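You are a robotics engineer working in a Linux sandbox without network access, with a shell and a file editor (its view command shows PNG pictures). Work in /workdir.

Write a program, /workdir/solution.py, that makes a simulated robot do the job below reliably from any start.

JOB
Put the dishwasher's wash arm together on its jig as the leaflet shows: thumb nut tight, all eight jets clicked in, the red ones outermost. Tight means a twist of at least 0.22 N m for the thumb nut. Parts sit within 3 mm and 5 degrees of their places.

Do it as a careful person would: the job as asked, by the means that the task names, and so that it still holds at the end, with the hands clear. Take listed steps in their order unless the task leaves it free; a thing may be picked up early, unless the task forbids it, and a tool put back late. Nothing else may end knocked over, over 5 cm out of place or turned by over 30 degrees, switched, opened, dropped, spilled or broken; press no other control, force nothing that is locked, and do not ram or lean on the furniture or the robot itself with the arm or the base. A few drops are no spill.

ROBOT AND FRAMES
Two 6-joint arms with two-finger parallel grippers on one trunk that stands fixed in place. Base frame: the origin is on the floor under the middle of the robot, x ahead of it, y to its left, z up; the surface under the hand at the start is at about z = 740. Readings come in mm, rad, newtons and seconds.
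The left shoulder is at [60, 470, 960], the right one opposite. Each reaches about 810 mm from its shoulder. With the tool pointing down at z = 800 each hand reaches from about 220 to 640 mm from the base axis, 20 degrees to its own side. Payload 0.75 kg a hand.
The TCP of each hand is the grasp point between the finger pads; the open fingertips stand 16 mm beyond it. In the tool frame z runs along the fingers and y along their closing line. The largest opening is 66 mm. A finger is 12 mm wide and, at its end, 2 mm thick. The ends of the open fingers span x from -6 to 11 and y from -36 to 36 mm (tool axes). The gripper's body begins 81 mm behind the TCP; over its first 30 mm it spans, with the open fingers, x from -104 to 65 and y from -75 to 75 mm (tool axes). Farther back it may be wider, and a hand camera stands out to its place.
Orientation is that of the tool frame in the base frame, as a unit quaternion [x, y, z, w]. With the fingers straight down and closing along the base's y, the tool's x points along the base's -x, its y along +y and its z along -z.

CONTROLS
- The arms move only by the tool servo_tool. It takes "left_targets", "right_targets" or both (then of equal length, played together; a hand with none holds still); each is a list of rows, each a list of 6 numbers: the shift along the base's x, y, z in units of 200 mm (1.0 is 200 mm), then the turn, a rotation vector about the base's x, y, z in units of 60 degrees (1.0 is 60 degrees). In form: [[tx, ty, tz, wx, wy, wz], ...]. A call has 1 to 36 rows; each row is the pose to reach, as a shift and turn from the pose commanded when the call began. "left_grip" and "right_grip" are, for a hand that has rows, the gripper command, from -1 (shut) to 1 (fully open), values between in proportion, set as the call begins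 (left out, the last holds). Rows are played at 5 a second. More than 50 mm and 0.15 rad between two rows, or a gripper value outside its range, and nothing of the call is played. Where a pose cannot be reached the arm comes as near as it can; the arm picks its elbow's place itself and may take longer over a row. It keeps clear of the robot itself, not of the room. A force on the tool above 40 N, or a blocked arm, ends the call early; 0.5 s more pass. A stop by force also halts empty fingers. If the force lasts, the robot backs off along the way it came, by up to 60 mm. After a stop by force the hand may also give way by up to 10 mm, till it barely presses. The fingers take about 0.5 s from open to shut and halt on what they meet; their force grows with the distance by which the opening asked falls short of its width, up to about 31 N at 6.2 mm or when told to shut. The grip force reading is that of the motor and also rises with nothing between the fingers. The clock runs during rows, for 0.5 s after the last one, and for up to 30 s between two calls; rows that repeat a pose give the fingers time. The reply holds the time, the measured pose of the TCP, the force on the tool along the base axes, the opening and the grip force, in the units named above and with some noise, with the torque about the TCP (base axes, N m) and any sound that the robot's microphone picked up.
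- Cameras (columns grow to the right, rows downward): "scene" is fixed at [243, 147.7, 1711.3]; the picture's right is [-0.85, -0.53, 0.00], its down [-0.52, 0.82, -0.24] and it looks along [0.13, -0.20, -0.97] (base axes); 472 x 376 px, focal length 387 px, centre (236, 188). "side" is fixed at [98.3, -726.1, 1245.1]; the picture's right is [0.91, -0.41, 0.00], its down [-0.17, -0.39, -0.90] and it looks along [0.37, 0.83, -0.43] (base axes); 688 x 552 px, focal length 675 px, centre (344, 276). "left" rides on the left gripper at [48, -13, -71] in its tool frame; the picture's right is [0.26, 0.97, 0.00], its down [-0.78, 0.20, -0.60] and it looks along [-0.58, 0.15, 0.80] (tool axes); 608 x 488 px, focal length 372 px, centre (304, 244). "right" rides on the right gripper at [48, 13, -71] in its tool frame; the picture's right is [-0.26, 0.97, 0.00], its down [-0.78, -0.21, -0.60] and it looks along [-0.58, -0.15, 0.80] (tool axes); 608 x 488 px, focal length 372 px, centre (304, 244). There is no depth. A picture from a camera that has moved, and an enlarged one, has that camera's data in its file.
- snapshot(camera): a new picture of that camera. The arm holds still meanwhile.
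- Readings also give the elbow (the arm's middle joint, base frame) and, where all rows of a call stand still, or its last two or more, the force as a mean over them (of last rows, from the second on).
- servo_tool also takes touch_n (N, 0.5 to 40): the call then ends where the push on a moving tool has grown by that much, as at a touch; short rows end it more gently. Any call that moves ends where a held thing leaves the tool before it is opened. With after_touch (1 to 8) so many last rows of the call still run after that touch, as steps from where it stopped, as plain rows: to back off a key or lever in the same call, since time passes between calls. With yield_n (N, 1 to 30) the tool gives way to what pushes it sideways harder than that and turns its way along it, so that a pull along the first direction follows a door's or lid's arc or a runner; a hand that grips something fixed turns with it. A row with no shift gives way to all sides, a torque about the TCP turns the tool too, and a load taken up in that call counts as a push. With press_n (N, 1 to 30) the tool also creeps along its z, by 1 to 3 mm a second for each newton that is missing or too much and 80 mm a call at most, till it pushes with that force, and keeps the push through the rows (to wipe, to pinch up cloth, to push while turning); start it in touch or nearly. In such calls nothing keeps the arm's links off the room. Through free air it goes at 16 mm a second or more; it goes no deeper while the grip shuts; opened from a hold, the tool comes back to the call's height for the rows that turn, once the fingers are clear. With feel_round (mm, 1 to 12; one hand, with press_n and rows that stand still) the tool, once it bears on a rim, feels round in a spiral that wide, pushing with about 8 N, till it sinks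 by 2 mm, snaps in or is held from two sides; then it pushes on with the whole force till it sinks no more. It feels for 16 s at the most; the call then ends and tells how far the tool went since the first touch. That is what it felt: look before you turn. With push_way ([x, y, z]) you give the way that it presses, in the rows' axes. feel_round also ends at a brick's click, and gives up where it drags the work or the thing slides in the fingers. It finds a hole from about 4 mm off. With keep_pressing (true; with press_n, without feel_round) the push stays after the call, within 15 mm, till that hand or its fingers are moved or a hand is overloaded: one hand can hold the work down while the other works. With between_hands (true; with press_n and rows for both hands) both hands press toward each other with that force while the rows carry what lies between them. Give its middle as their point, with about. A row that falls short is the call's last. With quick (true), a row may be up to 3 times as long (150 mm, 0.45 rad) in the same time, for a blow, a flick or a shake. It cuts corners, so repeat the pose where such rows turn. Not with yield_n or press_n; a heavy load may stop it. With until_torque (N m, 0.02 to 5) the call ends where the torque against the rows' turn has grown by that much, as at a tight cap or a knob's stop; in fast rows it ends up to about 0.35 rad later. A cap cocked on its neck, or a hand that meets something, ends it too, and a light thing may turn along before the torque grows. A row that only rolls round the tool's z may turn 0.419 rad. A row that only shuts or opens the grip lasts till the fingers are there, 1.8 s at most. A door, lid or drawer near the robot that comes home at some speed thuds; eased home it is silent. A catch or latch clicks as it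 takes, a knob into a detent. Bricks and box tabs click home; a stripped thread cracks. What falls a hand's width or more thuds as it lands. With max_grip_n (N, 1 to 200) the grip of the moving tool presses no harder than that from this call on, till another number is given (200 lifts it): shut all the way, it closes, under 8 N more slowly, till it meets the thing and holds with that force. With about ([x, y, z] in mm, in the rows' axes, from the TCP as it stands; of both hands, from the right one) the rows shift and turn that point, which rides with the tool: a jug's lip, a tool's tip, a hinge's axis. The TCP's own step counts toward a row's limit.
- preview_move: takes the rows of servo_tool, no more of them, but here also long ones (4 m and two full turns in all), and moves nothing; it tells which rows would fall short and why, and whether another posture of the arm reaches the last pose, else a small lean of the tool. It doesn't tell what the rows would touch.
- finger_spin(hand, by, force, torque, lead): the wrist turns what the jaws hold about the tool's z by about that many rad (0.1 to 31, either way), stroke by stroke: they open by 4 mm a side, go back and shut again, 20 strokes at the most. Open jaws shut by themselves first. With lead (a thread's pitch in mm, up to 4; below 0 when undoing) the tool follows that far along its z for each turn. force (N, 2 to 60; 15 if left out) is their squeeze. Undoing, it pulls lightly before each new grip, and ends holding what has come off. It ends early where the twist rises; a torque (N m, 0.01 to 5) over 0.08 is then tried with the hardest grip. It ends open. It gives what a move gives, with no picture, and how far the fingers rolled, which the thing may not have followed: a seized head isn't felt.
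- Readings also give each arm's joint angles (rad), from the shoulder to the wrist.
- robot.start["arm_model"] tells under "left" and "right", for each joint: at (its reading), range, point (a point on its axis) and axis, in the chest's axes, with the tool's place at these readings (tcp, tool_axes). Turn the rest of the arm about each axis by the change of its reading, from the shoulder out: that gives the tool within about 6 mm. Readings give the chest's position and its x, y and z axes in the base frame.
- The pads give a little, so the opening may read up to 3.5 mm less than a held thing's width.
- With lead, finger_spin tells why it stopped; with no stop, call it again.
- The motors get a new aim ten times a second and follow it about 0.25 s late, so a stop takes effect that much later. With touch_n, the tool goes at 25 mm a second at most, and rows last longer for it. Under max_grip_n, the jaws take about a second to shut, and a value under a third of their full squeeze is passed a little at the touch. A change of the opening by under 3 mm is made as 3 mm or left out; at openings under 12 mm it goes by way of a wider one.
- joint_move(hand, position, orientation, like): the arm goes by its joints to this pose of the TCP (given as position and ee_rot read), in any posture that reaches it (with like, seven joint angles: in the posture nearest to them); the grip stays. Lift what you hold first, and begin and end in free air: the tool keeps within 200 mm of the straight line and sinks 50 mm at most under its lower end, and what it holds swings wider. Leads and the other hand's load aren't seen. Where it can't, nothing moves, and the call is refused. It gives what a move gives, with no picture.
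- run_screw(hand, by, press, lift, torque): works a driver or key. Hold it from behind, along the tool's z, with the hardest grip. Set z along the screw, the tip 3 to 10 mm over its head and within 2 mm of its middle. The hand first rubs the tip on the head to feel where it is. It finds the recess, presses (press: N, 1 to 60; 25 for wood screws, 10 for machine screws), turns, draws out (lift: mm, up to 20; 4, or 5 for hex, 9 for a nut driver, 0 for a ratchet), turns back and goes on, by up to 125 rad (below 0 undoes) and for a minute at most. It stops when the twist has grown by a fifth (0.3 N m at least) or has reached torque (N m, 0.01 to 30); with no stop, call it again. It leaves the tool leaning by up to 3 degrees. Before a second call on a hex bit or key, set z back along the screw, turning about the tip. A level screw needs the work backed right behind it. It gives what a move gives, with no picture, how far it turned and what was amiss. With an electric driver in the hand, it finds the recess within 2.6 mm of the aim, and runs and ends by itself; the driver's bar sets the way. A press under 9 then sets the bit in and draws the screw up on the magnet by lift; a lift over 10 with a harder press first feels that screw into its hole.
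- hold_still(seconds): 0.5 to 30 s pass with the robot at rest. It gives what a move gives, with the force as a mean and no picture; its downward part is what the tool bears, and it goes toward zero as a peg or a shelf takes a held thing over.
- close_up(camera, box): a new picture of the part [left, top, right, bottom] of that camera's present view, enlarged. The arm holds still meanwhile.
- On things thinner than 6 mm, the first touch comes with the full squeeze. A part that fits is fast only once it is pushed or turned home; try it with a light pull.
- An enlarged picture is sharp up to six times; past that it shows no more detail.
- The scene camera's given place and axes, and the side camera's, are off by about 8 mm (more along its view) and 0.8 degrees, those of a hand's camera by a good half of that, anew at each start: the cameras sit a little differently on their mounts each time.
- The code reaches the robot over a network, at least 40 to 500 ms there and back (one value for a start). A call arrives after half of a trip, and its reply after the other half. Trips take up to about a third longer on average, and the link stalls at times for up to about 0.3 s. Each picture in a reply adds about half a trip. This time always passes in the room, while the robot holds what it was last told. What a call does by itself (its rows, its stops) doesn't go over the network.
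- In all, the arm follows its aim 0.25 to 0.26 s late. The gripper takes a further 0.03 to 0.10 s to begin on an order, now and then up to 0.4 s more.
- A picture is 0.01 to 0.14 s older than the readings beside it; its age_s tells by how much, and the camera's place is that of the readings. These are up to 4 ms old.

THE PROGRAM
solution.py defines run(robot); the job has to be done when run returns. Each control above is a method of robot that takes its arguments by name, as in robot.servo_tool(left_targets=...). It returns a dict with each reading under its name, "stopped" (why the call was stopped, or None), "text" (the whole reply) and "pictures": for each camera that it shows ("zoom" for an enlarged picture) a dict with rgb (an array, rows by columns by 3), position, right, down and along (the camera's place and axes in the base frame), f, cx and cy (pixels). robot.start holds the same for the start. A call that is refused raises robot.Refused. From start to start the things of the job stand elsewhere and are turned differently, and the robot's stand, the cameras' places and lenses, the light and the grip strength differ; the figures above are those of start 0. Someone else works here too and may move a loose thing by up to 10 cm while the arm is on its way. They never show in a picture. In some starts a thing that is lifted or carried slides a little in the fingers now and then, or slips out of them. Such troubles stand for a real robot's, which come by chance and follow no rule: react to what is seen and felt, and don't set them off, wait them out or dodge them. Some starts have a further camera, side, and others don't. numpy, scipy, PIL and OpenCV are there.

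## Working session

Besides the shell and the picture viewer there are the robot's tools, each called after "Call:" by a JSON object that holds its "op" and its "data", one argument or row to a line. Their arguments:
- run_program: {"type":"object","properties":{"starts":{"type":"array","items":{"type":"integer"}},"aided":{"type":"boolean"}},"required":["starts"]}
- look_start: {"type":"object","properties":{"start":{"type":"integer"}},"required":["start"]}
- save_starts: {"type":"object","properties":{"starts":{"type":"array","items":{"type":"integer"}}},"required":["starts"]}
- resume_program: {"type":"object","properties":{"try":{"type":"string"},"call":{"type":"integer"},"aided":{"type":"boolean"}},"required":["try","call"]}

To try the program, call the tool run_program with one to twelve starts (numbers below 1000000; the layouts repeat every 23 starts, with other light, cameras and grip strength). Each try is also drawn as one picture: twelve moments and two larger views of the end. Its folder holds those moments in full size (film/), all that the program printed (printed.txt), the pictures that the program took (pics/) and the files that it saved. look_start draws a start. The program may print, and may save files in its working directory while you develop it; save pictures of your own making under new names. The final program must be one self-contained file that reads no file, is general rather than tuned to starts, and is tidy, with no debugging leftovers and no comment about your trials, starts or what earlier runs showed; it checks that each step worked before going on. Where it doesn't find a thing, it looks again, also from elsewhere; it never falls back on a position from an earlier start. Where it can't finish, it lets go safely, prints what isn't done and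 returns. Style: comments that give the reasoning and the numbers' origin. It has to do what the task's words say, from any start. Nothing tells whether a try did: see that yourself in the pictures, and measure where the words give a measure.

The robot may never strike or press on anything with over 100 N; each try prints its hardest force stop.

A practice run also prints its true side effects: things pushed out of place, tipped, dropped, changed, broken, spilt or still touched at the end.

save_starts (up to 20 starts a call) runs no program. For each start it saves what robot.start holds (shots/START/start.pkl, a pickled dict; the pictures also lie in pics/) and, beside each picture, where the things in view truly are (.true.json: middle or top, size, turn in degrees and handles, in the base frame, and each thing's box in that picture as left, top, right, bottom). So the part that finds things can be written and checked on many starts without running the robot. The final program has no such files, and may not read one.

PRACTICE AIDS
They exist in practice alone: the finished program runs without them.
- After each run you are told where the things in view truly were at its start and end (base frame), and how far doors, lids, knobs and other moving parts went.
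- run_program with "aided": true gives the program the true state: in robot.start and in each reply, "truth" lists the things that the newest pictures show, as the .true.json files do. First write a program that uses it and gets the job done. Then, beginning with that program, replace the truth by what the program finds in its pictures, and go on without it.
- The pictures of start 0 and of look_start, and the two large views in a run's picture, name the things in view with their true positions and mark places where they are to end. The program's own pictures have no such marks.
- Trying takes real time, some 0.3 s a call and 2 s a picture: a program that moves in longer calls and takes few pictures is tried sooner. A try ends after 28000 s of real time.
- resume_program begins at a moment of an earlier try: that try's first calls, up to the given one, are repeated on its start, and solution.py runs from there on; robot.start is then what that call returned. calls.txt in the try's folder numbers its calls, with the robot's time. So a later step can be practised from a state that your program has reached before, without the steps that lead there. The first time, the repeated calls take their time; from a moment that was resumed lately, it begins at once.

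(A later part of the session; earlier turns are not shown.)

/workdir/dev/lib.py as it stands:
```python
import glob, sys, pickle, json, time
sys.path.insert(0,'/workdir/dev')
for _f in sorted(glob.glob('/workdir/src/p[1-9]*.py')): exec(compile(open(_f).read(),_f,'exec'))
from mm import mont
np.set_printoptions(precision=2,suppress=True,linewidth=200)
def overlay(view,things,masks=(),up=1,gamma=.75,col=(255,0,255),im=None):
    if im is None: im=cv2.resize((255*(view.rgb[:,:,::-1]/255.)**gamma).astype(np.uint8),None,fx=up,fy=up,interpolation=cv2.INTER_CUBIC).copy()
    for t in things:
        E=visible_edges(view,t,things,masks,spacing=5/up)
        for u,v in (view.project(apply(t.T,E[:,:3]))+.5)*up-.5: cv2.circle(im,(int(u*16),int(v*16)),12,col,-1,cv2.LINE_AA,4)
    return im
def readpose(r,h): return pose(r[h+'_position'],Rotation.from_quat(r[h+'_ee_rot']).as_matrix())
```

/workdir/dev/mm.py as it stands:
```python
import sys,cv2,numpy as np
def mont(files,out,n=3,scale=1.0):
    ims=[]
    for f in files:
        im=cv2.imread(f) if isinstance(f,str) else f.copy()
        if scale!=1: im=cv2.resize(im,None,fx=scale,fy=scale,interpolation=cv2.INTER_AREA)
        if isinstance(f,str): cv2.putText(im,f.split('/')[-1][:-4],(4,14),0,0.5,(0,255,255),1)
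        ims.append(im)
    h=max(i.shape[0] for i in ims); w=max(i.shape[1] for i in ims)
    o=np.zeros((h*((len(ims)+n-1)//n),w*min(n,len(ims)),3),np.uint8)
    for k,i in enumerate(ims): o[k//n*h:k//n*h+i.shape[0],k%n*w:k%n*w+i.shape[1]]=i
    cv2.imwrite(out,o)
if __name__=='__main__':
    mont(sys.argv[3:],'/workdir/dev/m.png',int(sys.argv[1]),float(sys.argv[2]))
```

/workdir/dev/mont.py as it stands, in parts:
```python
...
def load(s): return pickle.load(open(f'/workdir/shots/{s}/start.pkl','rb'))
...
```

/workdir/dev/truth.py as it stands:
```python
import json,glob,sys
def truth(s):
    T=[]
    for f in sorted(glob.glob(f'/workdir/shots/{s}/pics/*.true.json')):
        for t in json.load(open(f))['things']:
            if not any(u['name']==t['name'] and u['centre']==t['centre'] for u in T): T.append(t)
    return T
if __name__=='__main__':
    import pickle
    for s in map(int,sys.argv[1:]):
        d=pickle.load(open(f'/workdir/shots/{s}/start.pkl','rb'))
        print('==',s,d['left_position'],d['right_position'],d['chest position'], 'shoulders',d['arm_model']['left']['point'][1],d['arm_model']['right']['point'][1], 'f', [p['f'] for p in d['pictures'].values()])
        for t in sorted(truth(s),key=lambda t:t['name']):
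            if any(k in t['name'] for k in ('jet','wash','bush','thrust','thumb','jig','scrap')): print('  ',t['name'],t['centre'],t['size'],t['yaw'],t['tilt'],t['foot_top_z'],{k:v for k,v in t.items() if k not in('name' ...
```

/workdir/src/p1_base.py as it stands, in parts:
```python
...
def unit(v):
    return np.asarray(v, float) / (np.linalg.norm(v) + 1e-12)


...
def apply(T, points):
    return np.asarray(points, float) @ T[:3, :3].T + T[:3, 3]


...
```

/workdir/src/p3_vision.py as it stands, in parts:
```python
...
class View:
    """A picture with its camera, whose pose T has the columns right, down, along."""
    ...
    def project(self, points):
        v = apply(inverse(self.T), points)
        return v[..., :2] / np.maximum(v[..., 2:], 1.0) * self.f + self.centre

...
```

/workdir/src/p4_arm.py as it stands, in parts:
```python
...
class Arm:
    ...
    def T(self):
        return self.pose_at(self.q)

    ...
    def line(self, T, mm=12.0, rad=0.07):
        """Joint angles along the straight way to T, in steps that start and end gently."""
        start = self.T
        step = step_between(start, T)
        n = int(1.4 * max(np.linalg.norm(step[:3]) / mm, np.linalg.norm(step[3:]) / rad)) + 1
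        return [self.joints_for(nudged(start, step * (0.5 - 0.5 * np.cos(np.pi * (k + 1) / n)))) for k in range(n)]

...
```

View /workdir/dev/m.png

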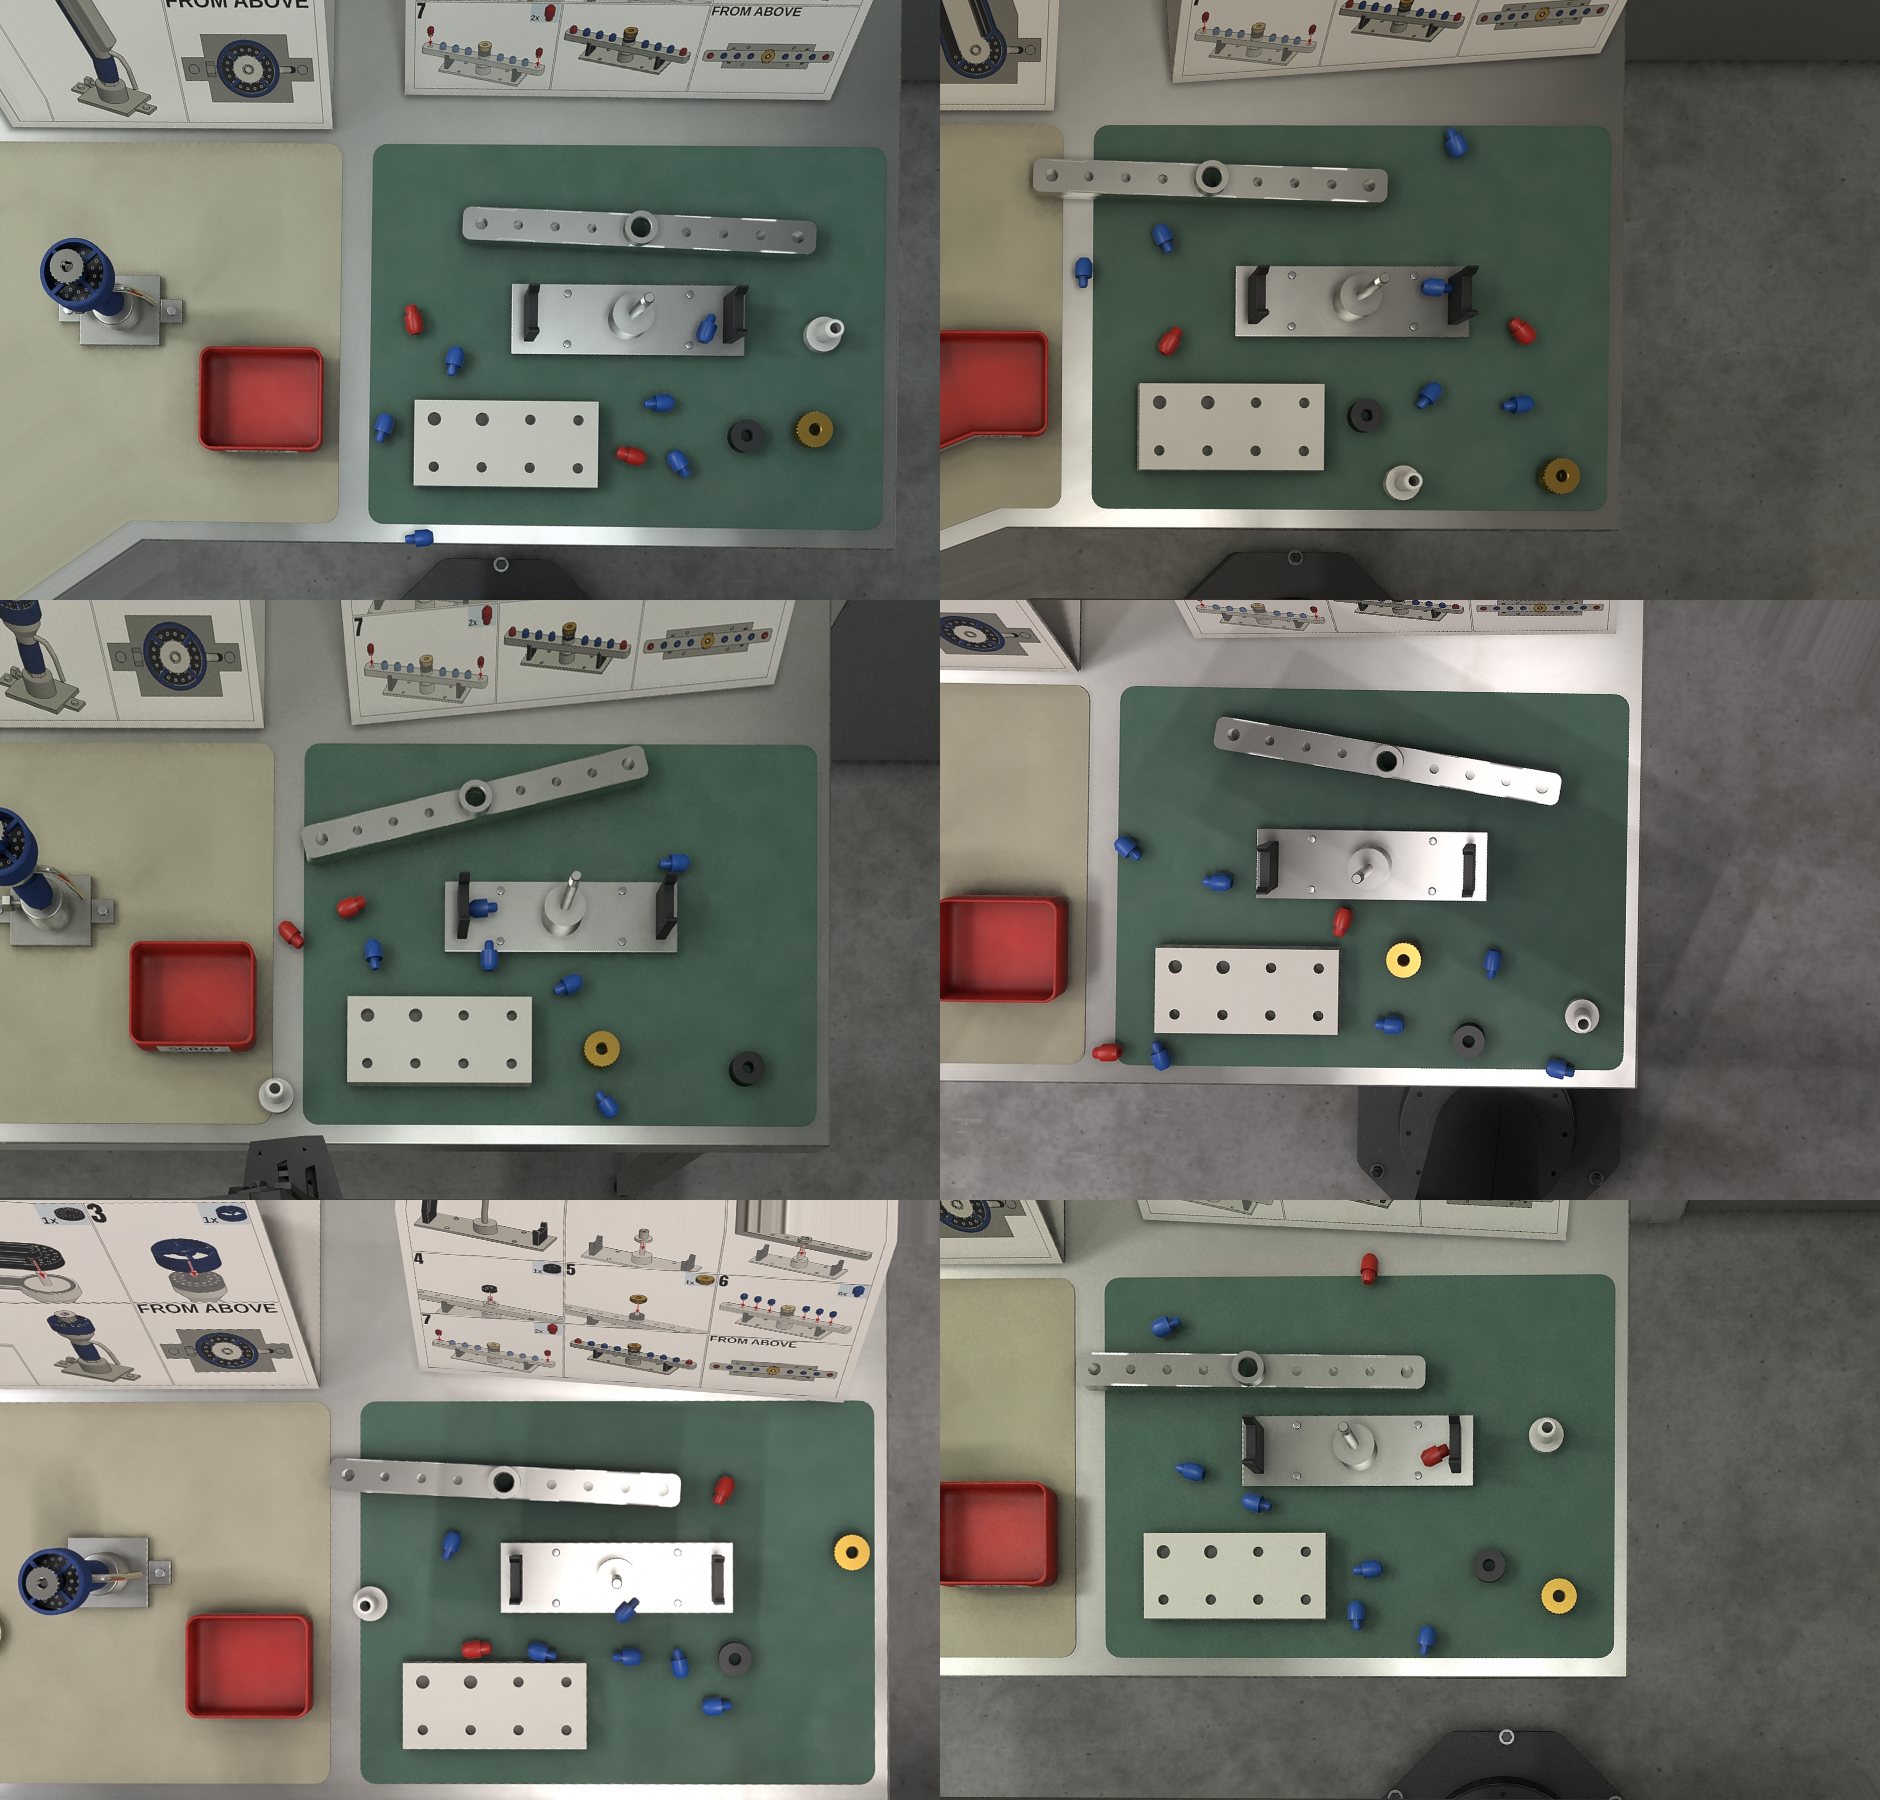

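View /workdir/dev/m2.png

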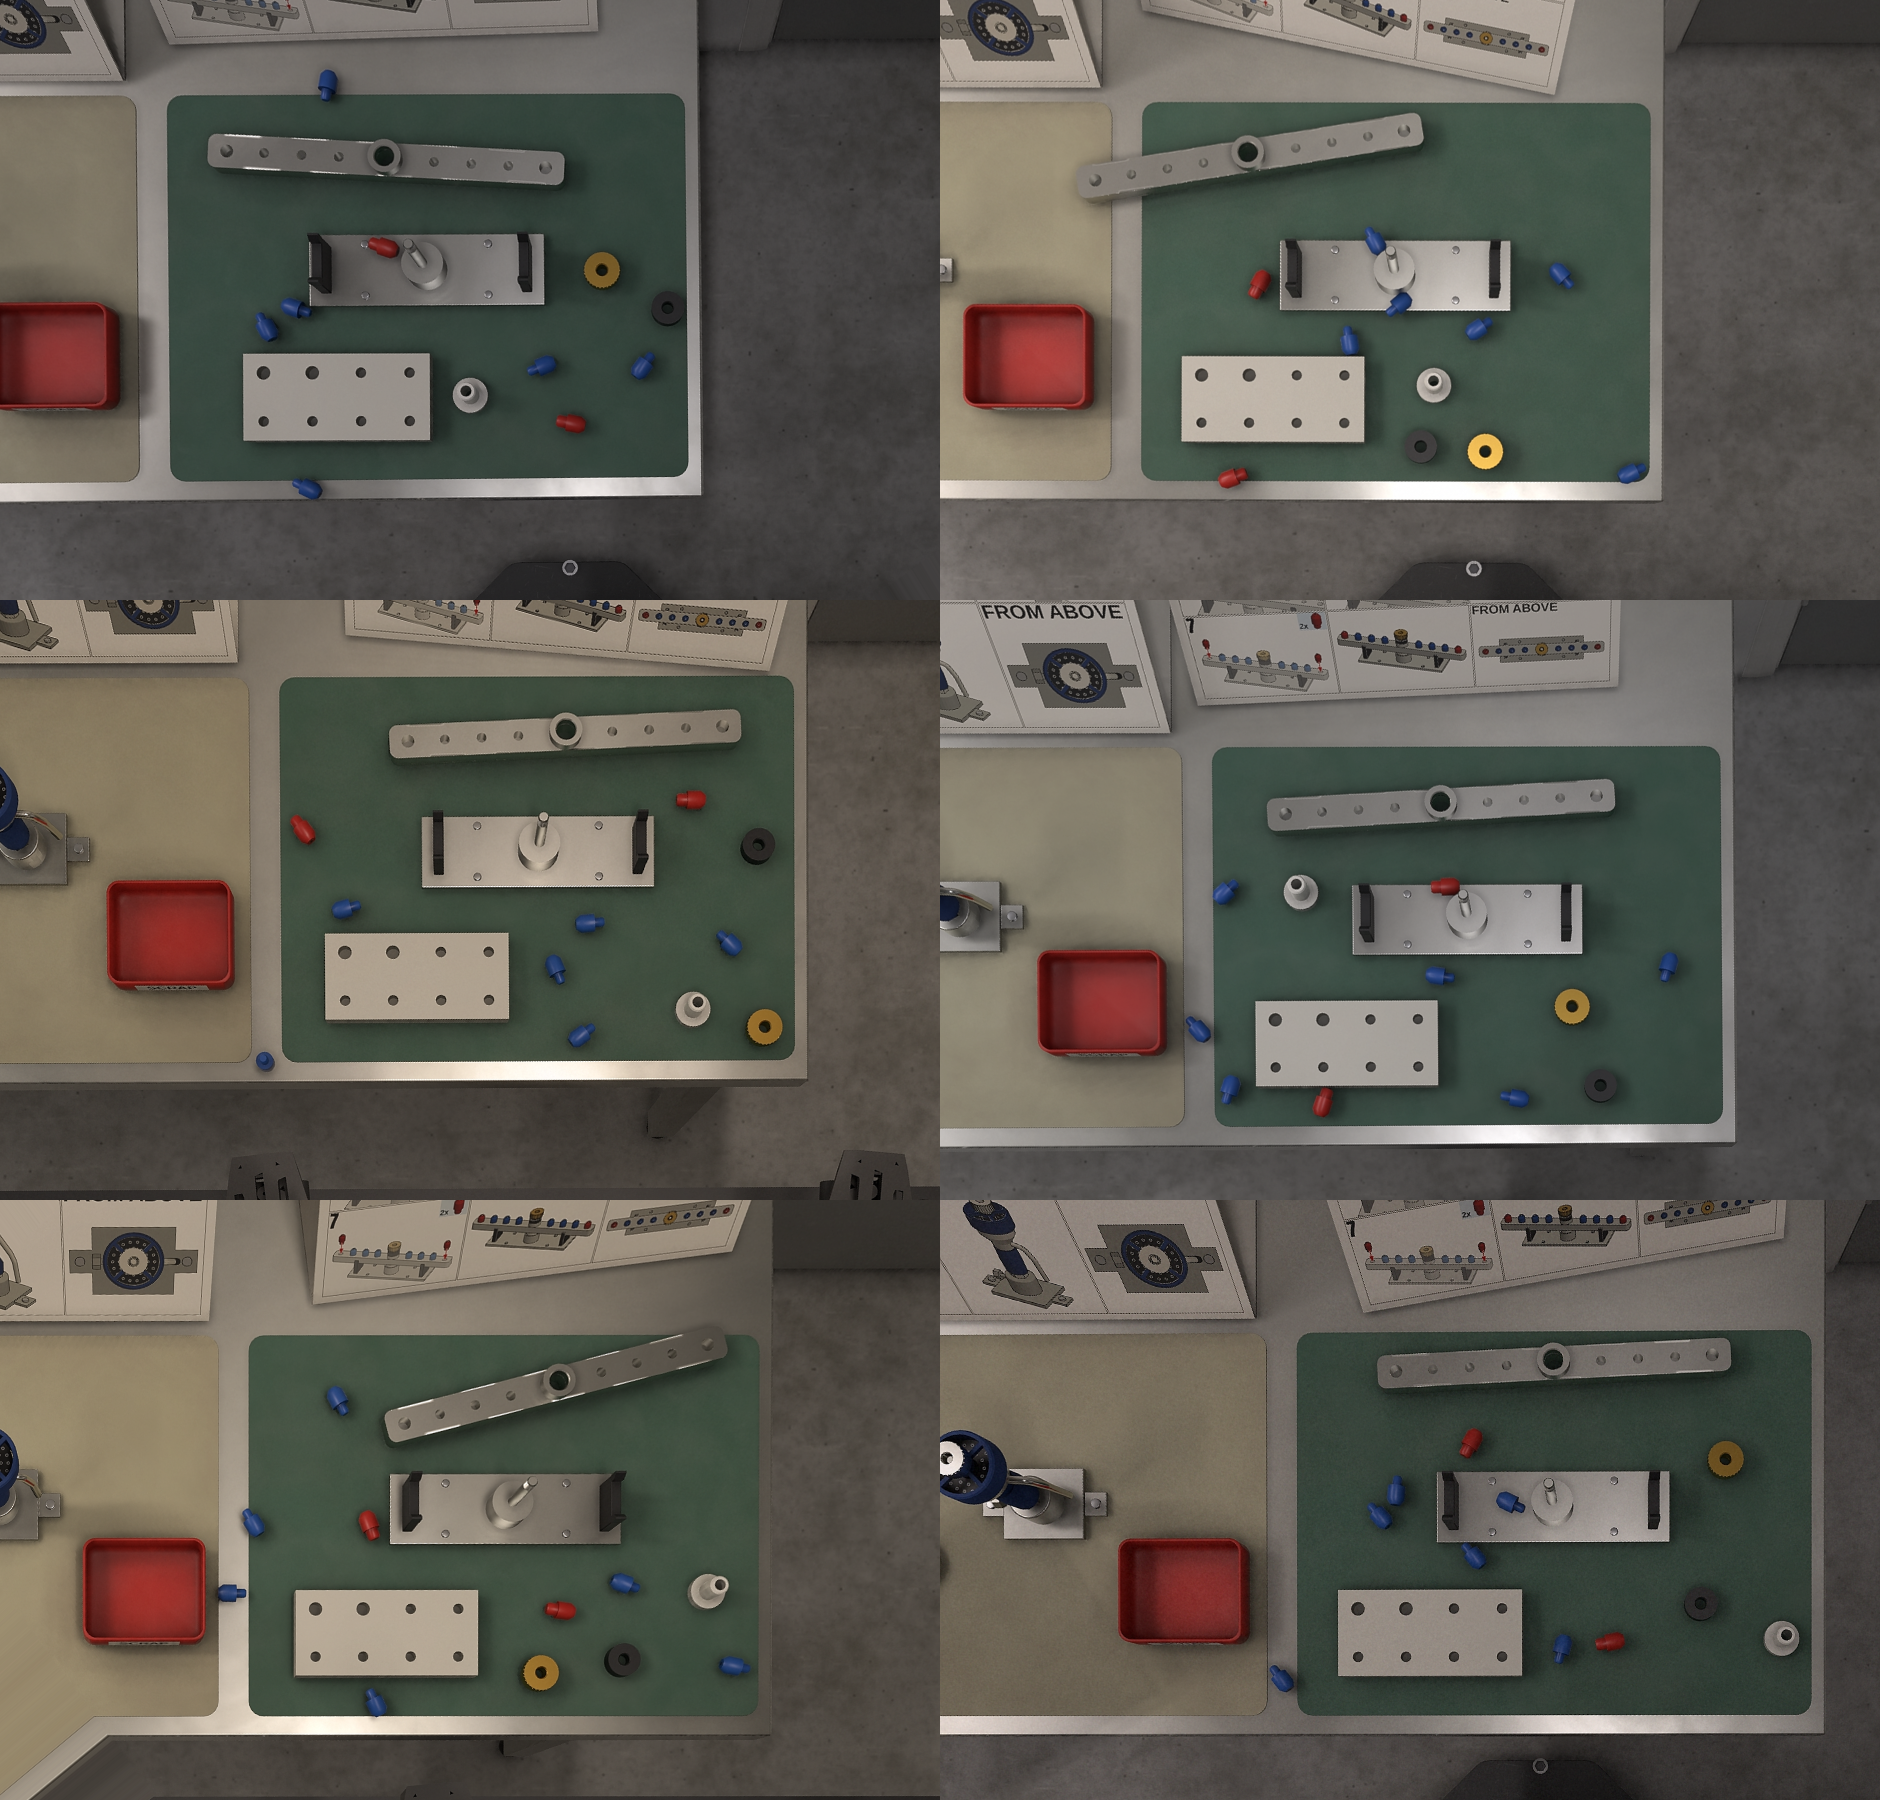

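```bash
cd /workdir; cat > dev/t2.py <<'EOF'
from lib import *
L=pickle.load(open('/workdir/runs/004_start4/log.pkl','rb'))
print(type(L),len(L))
import collections
print(collections.Counter([l[0] if isinstance(l,(tuple,list)) else l.get('tag') for l in L]))
l=[l for l in L if (l[0] if isinstance(l,(tuple,list)) else l.get('tag'))=='shape'][0]
print([ (type(x), list(x.keys()) if isinstance(x,dict) else x) for x in (l if isinstance(l,(tuple,list)) else l.values())])
print(l.keys() if isinstance(l,dict) else '')
EOF
cd dev; python3 t2.py; grep -h leaflet -A12 ../shots/0/pics/000_scene.true.json | head -5; python3 truth.py 0 | grep -i leaf;  python3 truth.py 1 | grep -i leaf
```

```text
<class 'dict'> 2
   wash arm leaflet [795.0, 116.0, 873.0] [420.0, 193.0, 265.0] -86.0 0 [740.0, 1005.0] {}Traceback (most recent call last):
  File "/workdir/dev/t2.py", line 5, in <module>
    print(collections.Counter([l[0] if isinstance(l,(tuple,list)) else l.get('tag') for l in L]))
                                                                       ^^^^^
AttributeError: 'str' object has no attribute 'get'
```

```bash
cd /workdir; cat > dev/t2.py <<'EOF'
from lib import *
L=pickle.load(open('/workdir/runs/004_start4/log.pkl','rb'))
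print(L.keys())
for k,v in L.items():
    if isinstance(v,list):
        for l in v:
            if 'shape' in str(l.get('tag') if isinstance(l,dict) else l[0]): print({a:(list(b.keys()) if isinstance(b,dict) else b) for a,b in (l.items() if isinstance(l,dict) else enumerate(l))})
EOF
cd dev; python3 t2.py | cut -c1-700; head -20 cal1.py
```

```text
dict_keys(['start', 'log'])
{'name': 'close_up', 'tag': 'shape', 'k': ['camera', 'box'], 'r': ['stopped', 'text', '1.82 times; it has an f, cx and cy of its own', 'truth', 'pictures'], 'cmd': ['left', 'right'], 'last': ['stopped', 'text', 'clock', 'left_position', 'left_ee_rot', 'left_wrist_force', 'left_mean force', 'left_moment', 'left_finger_gap', 'left_grasp_force', 'left_joint angles', 'left_elbow', 'right_position', 'right_ee_rot', 'right_wrist_force', 'right_mean force', 'right_moment', 'right_finger_gap', 'right_grasp_force', 'right_joint angles', 'right_elbow', "left joints allow a turn about the tool's z of", 'chest position', 'chest axes', 'truth']}
{'name': 'close_up', 'tag': 'shape', 'k': ['camera', 'box'], 'r': ['stopped', 'text', '5.72 times; it has an f, cx and cy of its own', 'truth', 'pictures'], 'cmd': ['left', 'right'], 'last': ['stopped', 'text', 'clock', 'left_position', 'left_ee_rot', 'left_wrist_force', 'left_mean force', 'left_moment', 'left_finger_gap', 'left_grasp_force', 'left_joint angles', 'left_elbow', 'right_position', 'right_ee_rot', 'right_wrist_force', 'right_mean force', 'right_moment', 'right_finger_gap', 'right_grasp_force', 'right_joint angles', 'right_elbow', "left joints allow a turn about the tool's z of", 'chest position', 'chest axes', 'truth']}
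{'name': 'close_up', 'tag': 'shape', 'k': ['camera', 'box'], 'r': ['stopped', 'text', '1.82 times; it has an f, cx and cy of its own', 'truth', 'pictures'], 'cmd': ['left', 'right'], 'last': ['stopped', 'text', 'clock', 'left_position', 'left_ee_rot', 'left_wrist_force', 'left_mean force', 'left_moment', 'left_finger_gap', 'left_grasp_force', 'left_joint angles', 'left_elbow', 'right_position', 'right_ee_rot', 'right_wrist_force', 'right_mean force', 'right_moment', 'right_finger_gap', 'right_grasp_force', 'right_joint angles', 'right_elbow', "left joints allow a turn about the tool's z of", 'chest position', 'chest axes', 'truth']}
{'name': 'close_up', 'tag': 'shape', 'k': ['camera', 'box'], 'r': ['stopped', 'text', '5.72 times; it has an f, cx and cy of its own', 'truth', 'pictures'], 'cmd': ['left', 'right'], 'last': ['stopped', 'text', 'clock', 'left_position', 'left_ee_rot', 'left_wrist_force', 'left_mean force', 'left_moment', 'left_finger_gap', 'left_grasp_force', 'left_joint angles', 'left_elbow', 'right_position', 'right_ee_rot', 'right_wrist_force', 'right_mean force', 'right_moment', 'right_finger_gap', 'right_grasp_force', 'right_joint angles', 'right_elbow', "left joints allow a turn about the tool's z of", 'chest position', 'chest axes', 'truth']}
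{'name': 'close_up', 'tag': 'shape', 'k': ['camera', 'box'], 'r': ['stopped', 'text', '1.82 times; it has an f, cx and cy of its own', 'truth', 'pictures'], 'cmd': ['left', 'right'], 'last': ['stopped', 'text', 'clock', 'left_position', 'left_ee_rot', 'left_wrist_force', 'left_mean force', 'left_moment', 'left_finger_gap', 'left_grasp_force', 'left_joint angles', 'left_elbow', 'right_position', 'right_ee_rot', 'right_wrist_force', 'right_mean force', 'right_moment', 'right_finger_gap', 'right_grasp_force', 'right_joint angles', 'right_elbow', "left joints allow a turn about the tool's z of", 'chest position', 'chest axes', 'truth']}
{'name': 'close_up', 'tag': 'shape', 'k': ['camera', 'box'], 'r': ['stopped', 'text', '5.72 times; it has an f, cx and cy of its own', 'truth', 'pictures'], 'cmd': ['left', 'right'], 'last': ['stopped', 'text', 'clock', 'left_position', 'left_ee_rot', 'left_wrist_force', 'left_mean force', 'left_moment', 'left_finger_gap', 'left_grasp_force', 'left_joint angles', 'left_elbow', 'right_position', 'right_ee_rot', 'right_wrist_force', 'right_mean force', 'right_moment', 'right_finger_gap', 'right_grasp_force', 'right_joint angles', 'right_elbow', "left joints allow a turn about the tool's z of", 'chest position', 'chest axes', 'truth']}
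{'name': 'close_up', 'tag': 'shape', 'k': ['camera', 'box'], 'r': ['stopped', 'text', '1.82 times; it has an f, cx and cy of its own', 'truth', 'pictures'], 'cmd': ['left', 'right'], 'last': ['stopped', 'text', 'clock', 'left_position', 'left_ee_rot', 'left_wrist_force', 'left_mean force', 'left_moment', 'left_finger_gap', 'left_grasp_force', 'left_joint angles', 'left_elbow', 'right_position', 'right_ee_rot', 'right_wrist_force', 'right_mean force', 'right_moment', 'right_finger_gap', 'right_grasp_force', 'right_joint angles', 'right_elbow', "left joints allow a turn about the tool's z of", 'chest position', 'chest axes', 'truth']}
{'name': 'close_up', 'tag': 'shape', 'k': ['camera', 'box'], 'r': ['stopped', 'text', '5.72 times; it has an f, cx and cy of its own', 'truth', 'pictures'], 'cmd': ['left', 'right'], 'last': ['stopped', 'text', 'clock', 'left_position', 'left_ee_rot', 'left_wrist_force', 'left_mean force', 'left_moment', 'left_finger_gap', 'left_grasp_force', 'left_joint angles', 'left_elbow', 'right_position', 'right_ee_rot', 'right_wrist_force', 'right_mean force', 'right_moment', 'right_finger_gap', 'right_grasp_force', 'right_joint angles', 'right_elbow', "left joints allow a turn about the tool's z of", 'chest position', 'chest axes', 'truth']}
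{'name': 'close_up', 'tag': 'shape', 'k': ['camera', 'box'], 'r': ['stopped', 'text', '1.82 times; it has an f, cx and cy of its own', 'truth', 'pictures'], 'cmd': ['left', 'right'], 'last': ['stopped', 'text', 'clock', 'left_position', 'left_ee_rot', 'left_wrist_force', 'left_mean force', 'left_moment', 'left_finger_gap', 'left_grasp_force', 'left_joint angles', 'left_elbow', 'right_position', 'right_ee_rot', 'right_wrist_force', 'right_mean force', 'right_moment', 'right_finger_gap', 'right_grasp_force', 'right_joint angles', 'right_elbow', "left joints allow a turn about the tool's z of", 'chest position', 'chest axes', 'truth']}
{'name': 'close_up', 'tag': 'shape', 'k': ['camera', 'box'], 'r': ['stopped', 'text', '5.72 times; it has an f, cx and cy of its own', 'truth', 'pictures'], 'cmd': ['left', 'right'], 'last': ['stopped', 'text', 'clock', 'left_position', 'left_ee_rot', 'left_wrist_force', 'left_mean force', 'left_moment', 'left_finger_gap', 'left_grasp_force', 'left_joint angles', 'left_elbow', 'right_position', 'right_ee_rot', 'right_wrist_force', 'right_mean force', 'right_moment', 'right_finger_gap', 'right_grasp_force', 'right_joint angles', 'right_elbow', "left joints allow a turn about the tool's z of", 'chest position', 'chest axes', 'truth']}
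{'name': 'close_up', 'tag': 'shape', 'k': ['camera', 'box'], 'r': ['stopped', 'text', '1.82 times; it has an f, cx and cy of its own', 'truth', 'pictures'], 'cmd': ['left', 'right'], 'last': ['stopped', 'text', 'clock', 'left_position', 'left_ee_rot', 'left_wrist_force', 'left_mean force', 'left_moment', 'left_finger_gap', 'left_grasp_force', 'left_joint angles', 'left_elbow', 'right_position', 'right_ee_rot', 'right_wrist_force', 'right_mean force', 'right_moment', 'right_finger_gap', 'right_grasp_force', 'right_joint angles', 'right_elbow', "left joints allow a turn about the tool's z of", 'chest position', 'chest axes', 'truth']}
{'name': 'close_up', 'tag': 'shape', 'k': ['camera', 'box'], 'r': ['stopped', 'text', '5.72 times; it has an f, cx and cy of its own', 'truth', 'pictures'], 'cmd': ['left', 'right'], 'last': ['stopped', 'text', 'clock', 'left_position', 'left_ee_rot', 'left_wrist_force', 'left_mean force', 'left_moment', 'left_finger_gap', 'left_grasp_force', 'left_joint angles', 'left_elbow', 'right_position', 'right_ee_rot', 'right_wrist_force', 'right_mean force', 'right_moment', 'right_finger_gap', 'right_grasp_force', 'right_joint angles', 'right_elbow', "left joints allow a turn about the tool's z of", 'chest position', 'chest axes', 'truth']}
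from lib import *
from truth import truth
par=pickle.load(open('geo.pkl','rb')); T=truth(4); fp=pickle.load(open('fing.pkl','rb'))
things=[Thing('jig',pose([par['jx'],par['jy'],741],turn(UP*par['jyaw'])))]
for i,t in enumerate(T):
    k={'bearing bush':'bush','jet drainer':'drainer'}.get(t['name'],t['name'])
    if k not in SHAPES: continue
    p=np.array([par[f'x{i}'],par[f'y{i}'],741]); a=par[f'a{i}']
    if 'jet' in k: p[2]=par[f'z{i}']; things.append(Thing(k,pose(p+2.5*heading(a),axes_along(heading(a)))))
    else: things.append(Thing(k,pose(p,turn(UP*a))))
LL=pickle.load(open('/workdir/runs/004_start4/log.pkl','rb')); L=LL['log']
out=[]; ims=[]
for e in L:
    if e['tag']!='pose': continue
    h=e['k']['camera']; v=View(e['r']['pictures'][h]); rd=readpose(e['last'],h)
    s=1 if h=='right' else -1
    Mn=pose([48,12.65*s,-71.1],Rotation.from_matrix(np.array([[-.2588*s,.9659,0],[-.7765,-.208*s,-.5955],[-.575,-.154*s,.8035]]).T).as_matrix())
    M=nudged(Mn,np.array([fp[f'{h}{i}'] for i in range(6)]))
    rd2=v.given@inverse(Mn)
    t0=time.time(); v.T=rd2@M
```

```bash
cd /workdir; cat > dev/t2.py <<'EOF'
from lib import *
L=pickle.load(open('/workdir/runs/004_start4/log.pkl','rb'))['log']
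S=[l for l in L if l['tag']=='shape']
ims=[]
for l in S[::2]:
    v=View(l['r']['pictures']['zoom']); last=l['last']
    h=min(('left','right'),key=lambda h:np.linalg.norm(v.project(np.array(last[h+'_position']))-v.size/2)); T=readpose(last,h); gap=last[h+'_finger_gap']
    im=(255*(v.rgb[:,:,::-1]/255.)**.5).astype(np.uint8).copy()
    print(h,gap,'view dir in tool',T[:3,:3].T@unit(T[:3,3]-v.T[:3,3]))
    def ln(a,b,c): 
        u=v.project(apply(T,np.array([a,b],float))).astype(int); cv2.line(im,tuple(map(int,u[0])),tuple(map(int,u[1])),c,1,cv2.LINE_AA)
    d=T[:3,:3].T@unit(T[:3,3]-v.T[:3,3])
    for z in (16,-24,-64,-104,-144,-184):
        if abs(d[1])>abs(d[0]): ln([-120,0,z],[80,0,z],(0,255,255))
        else: ln([0,-80,z],[0,80,z],(0,255,0))
    for k in range(-120,81,40):
        if abs(d[1])>abs(d[0]): ln([k,0,16],[k,0,-184],(0,255,255))
        elif abs(k)<=80: ln([0,k,16],[0,k,-184],(0,255,0))
    ims.append(im)
mont(ims,'/workdir/dev/m.png',3,.9)
EOF
cd dev; python3 t2.py
```

```text
left 65.5 view dir in tool [-0.27 -0.88  0.39]
left 65.5 view dir in tool [ 0.44 -0.81  0.39]
left 65.5 view dir in tool [ 0.88 -0.27  0.38]
left 0.0 view dir in tool [ 0.89 -0.27  0.38]
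left 0.0 view dir in tool [-0.27 -0.88  0.39]
left 0.0 view dir in tool [-0.89 -0.25  0.39]
```

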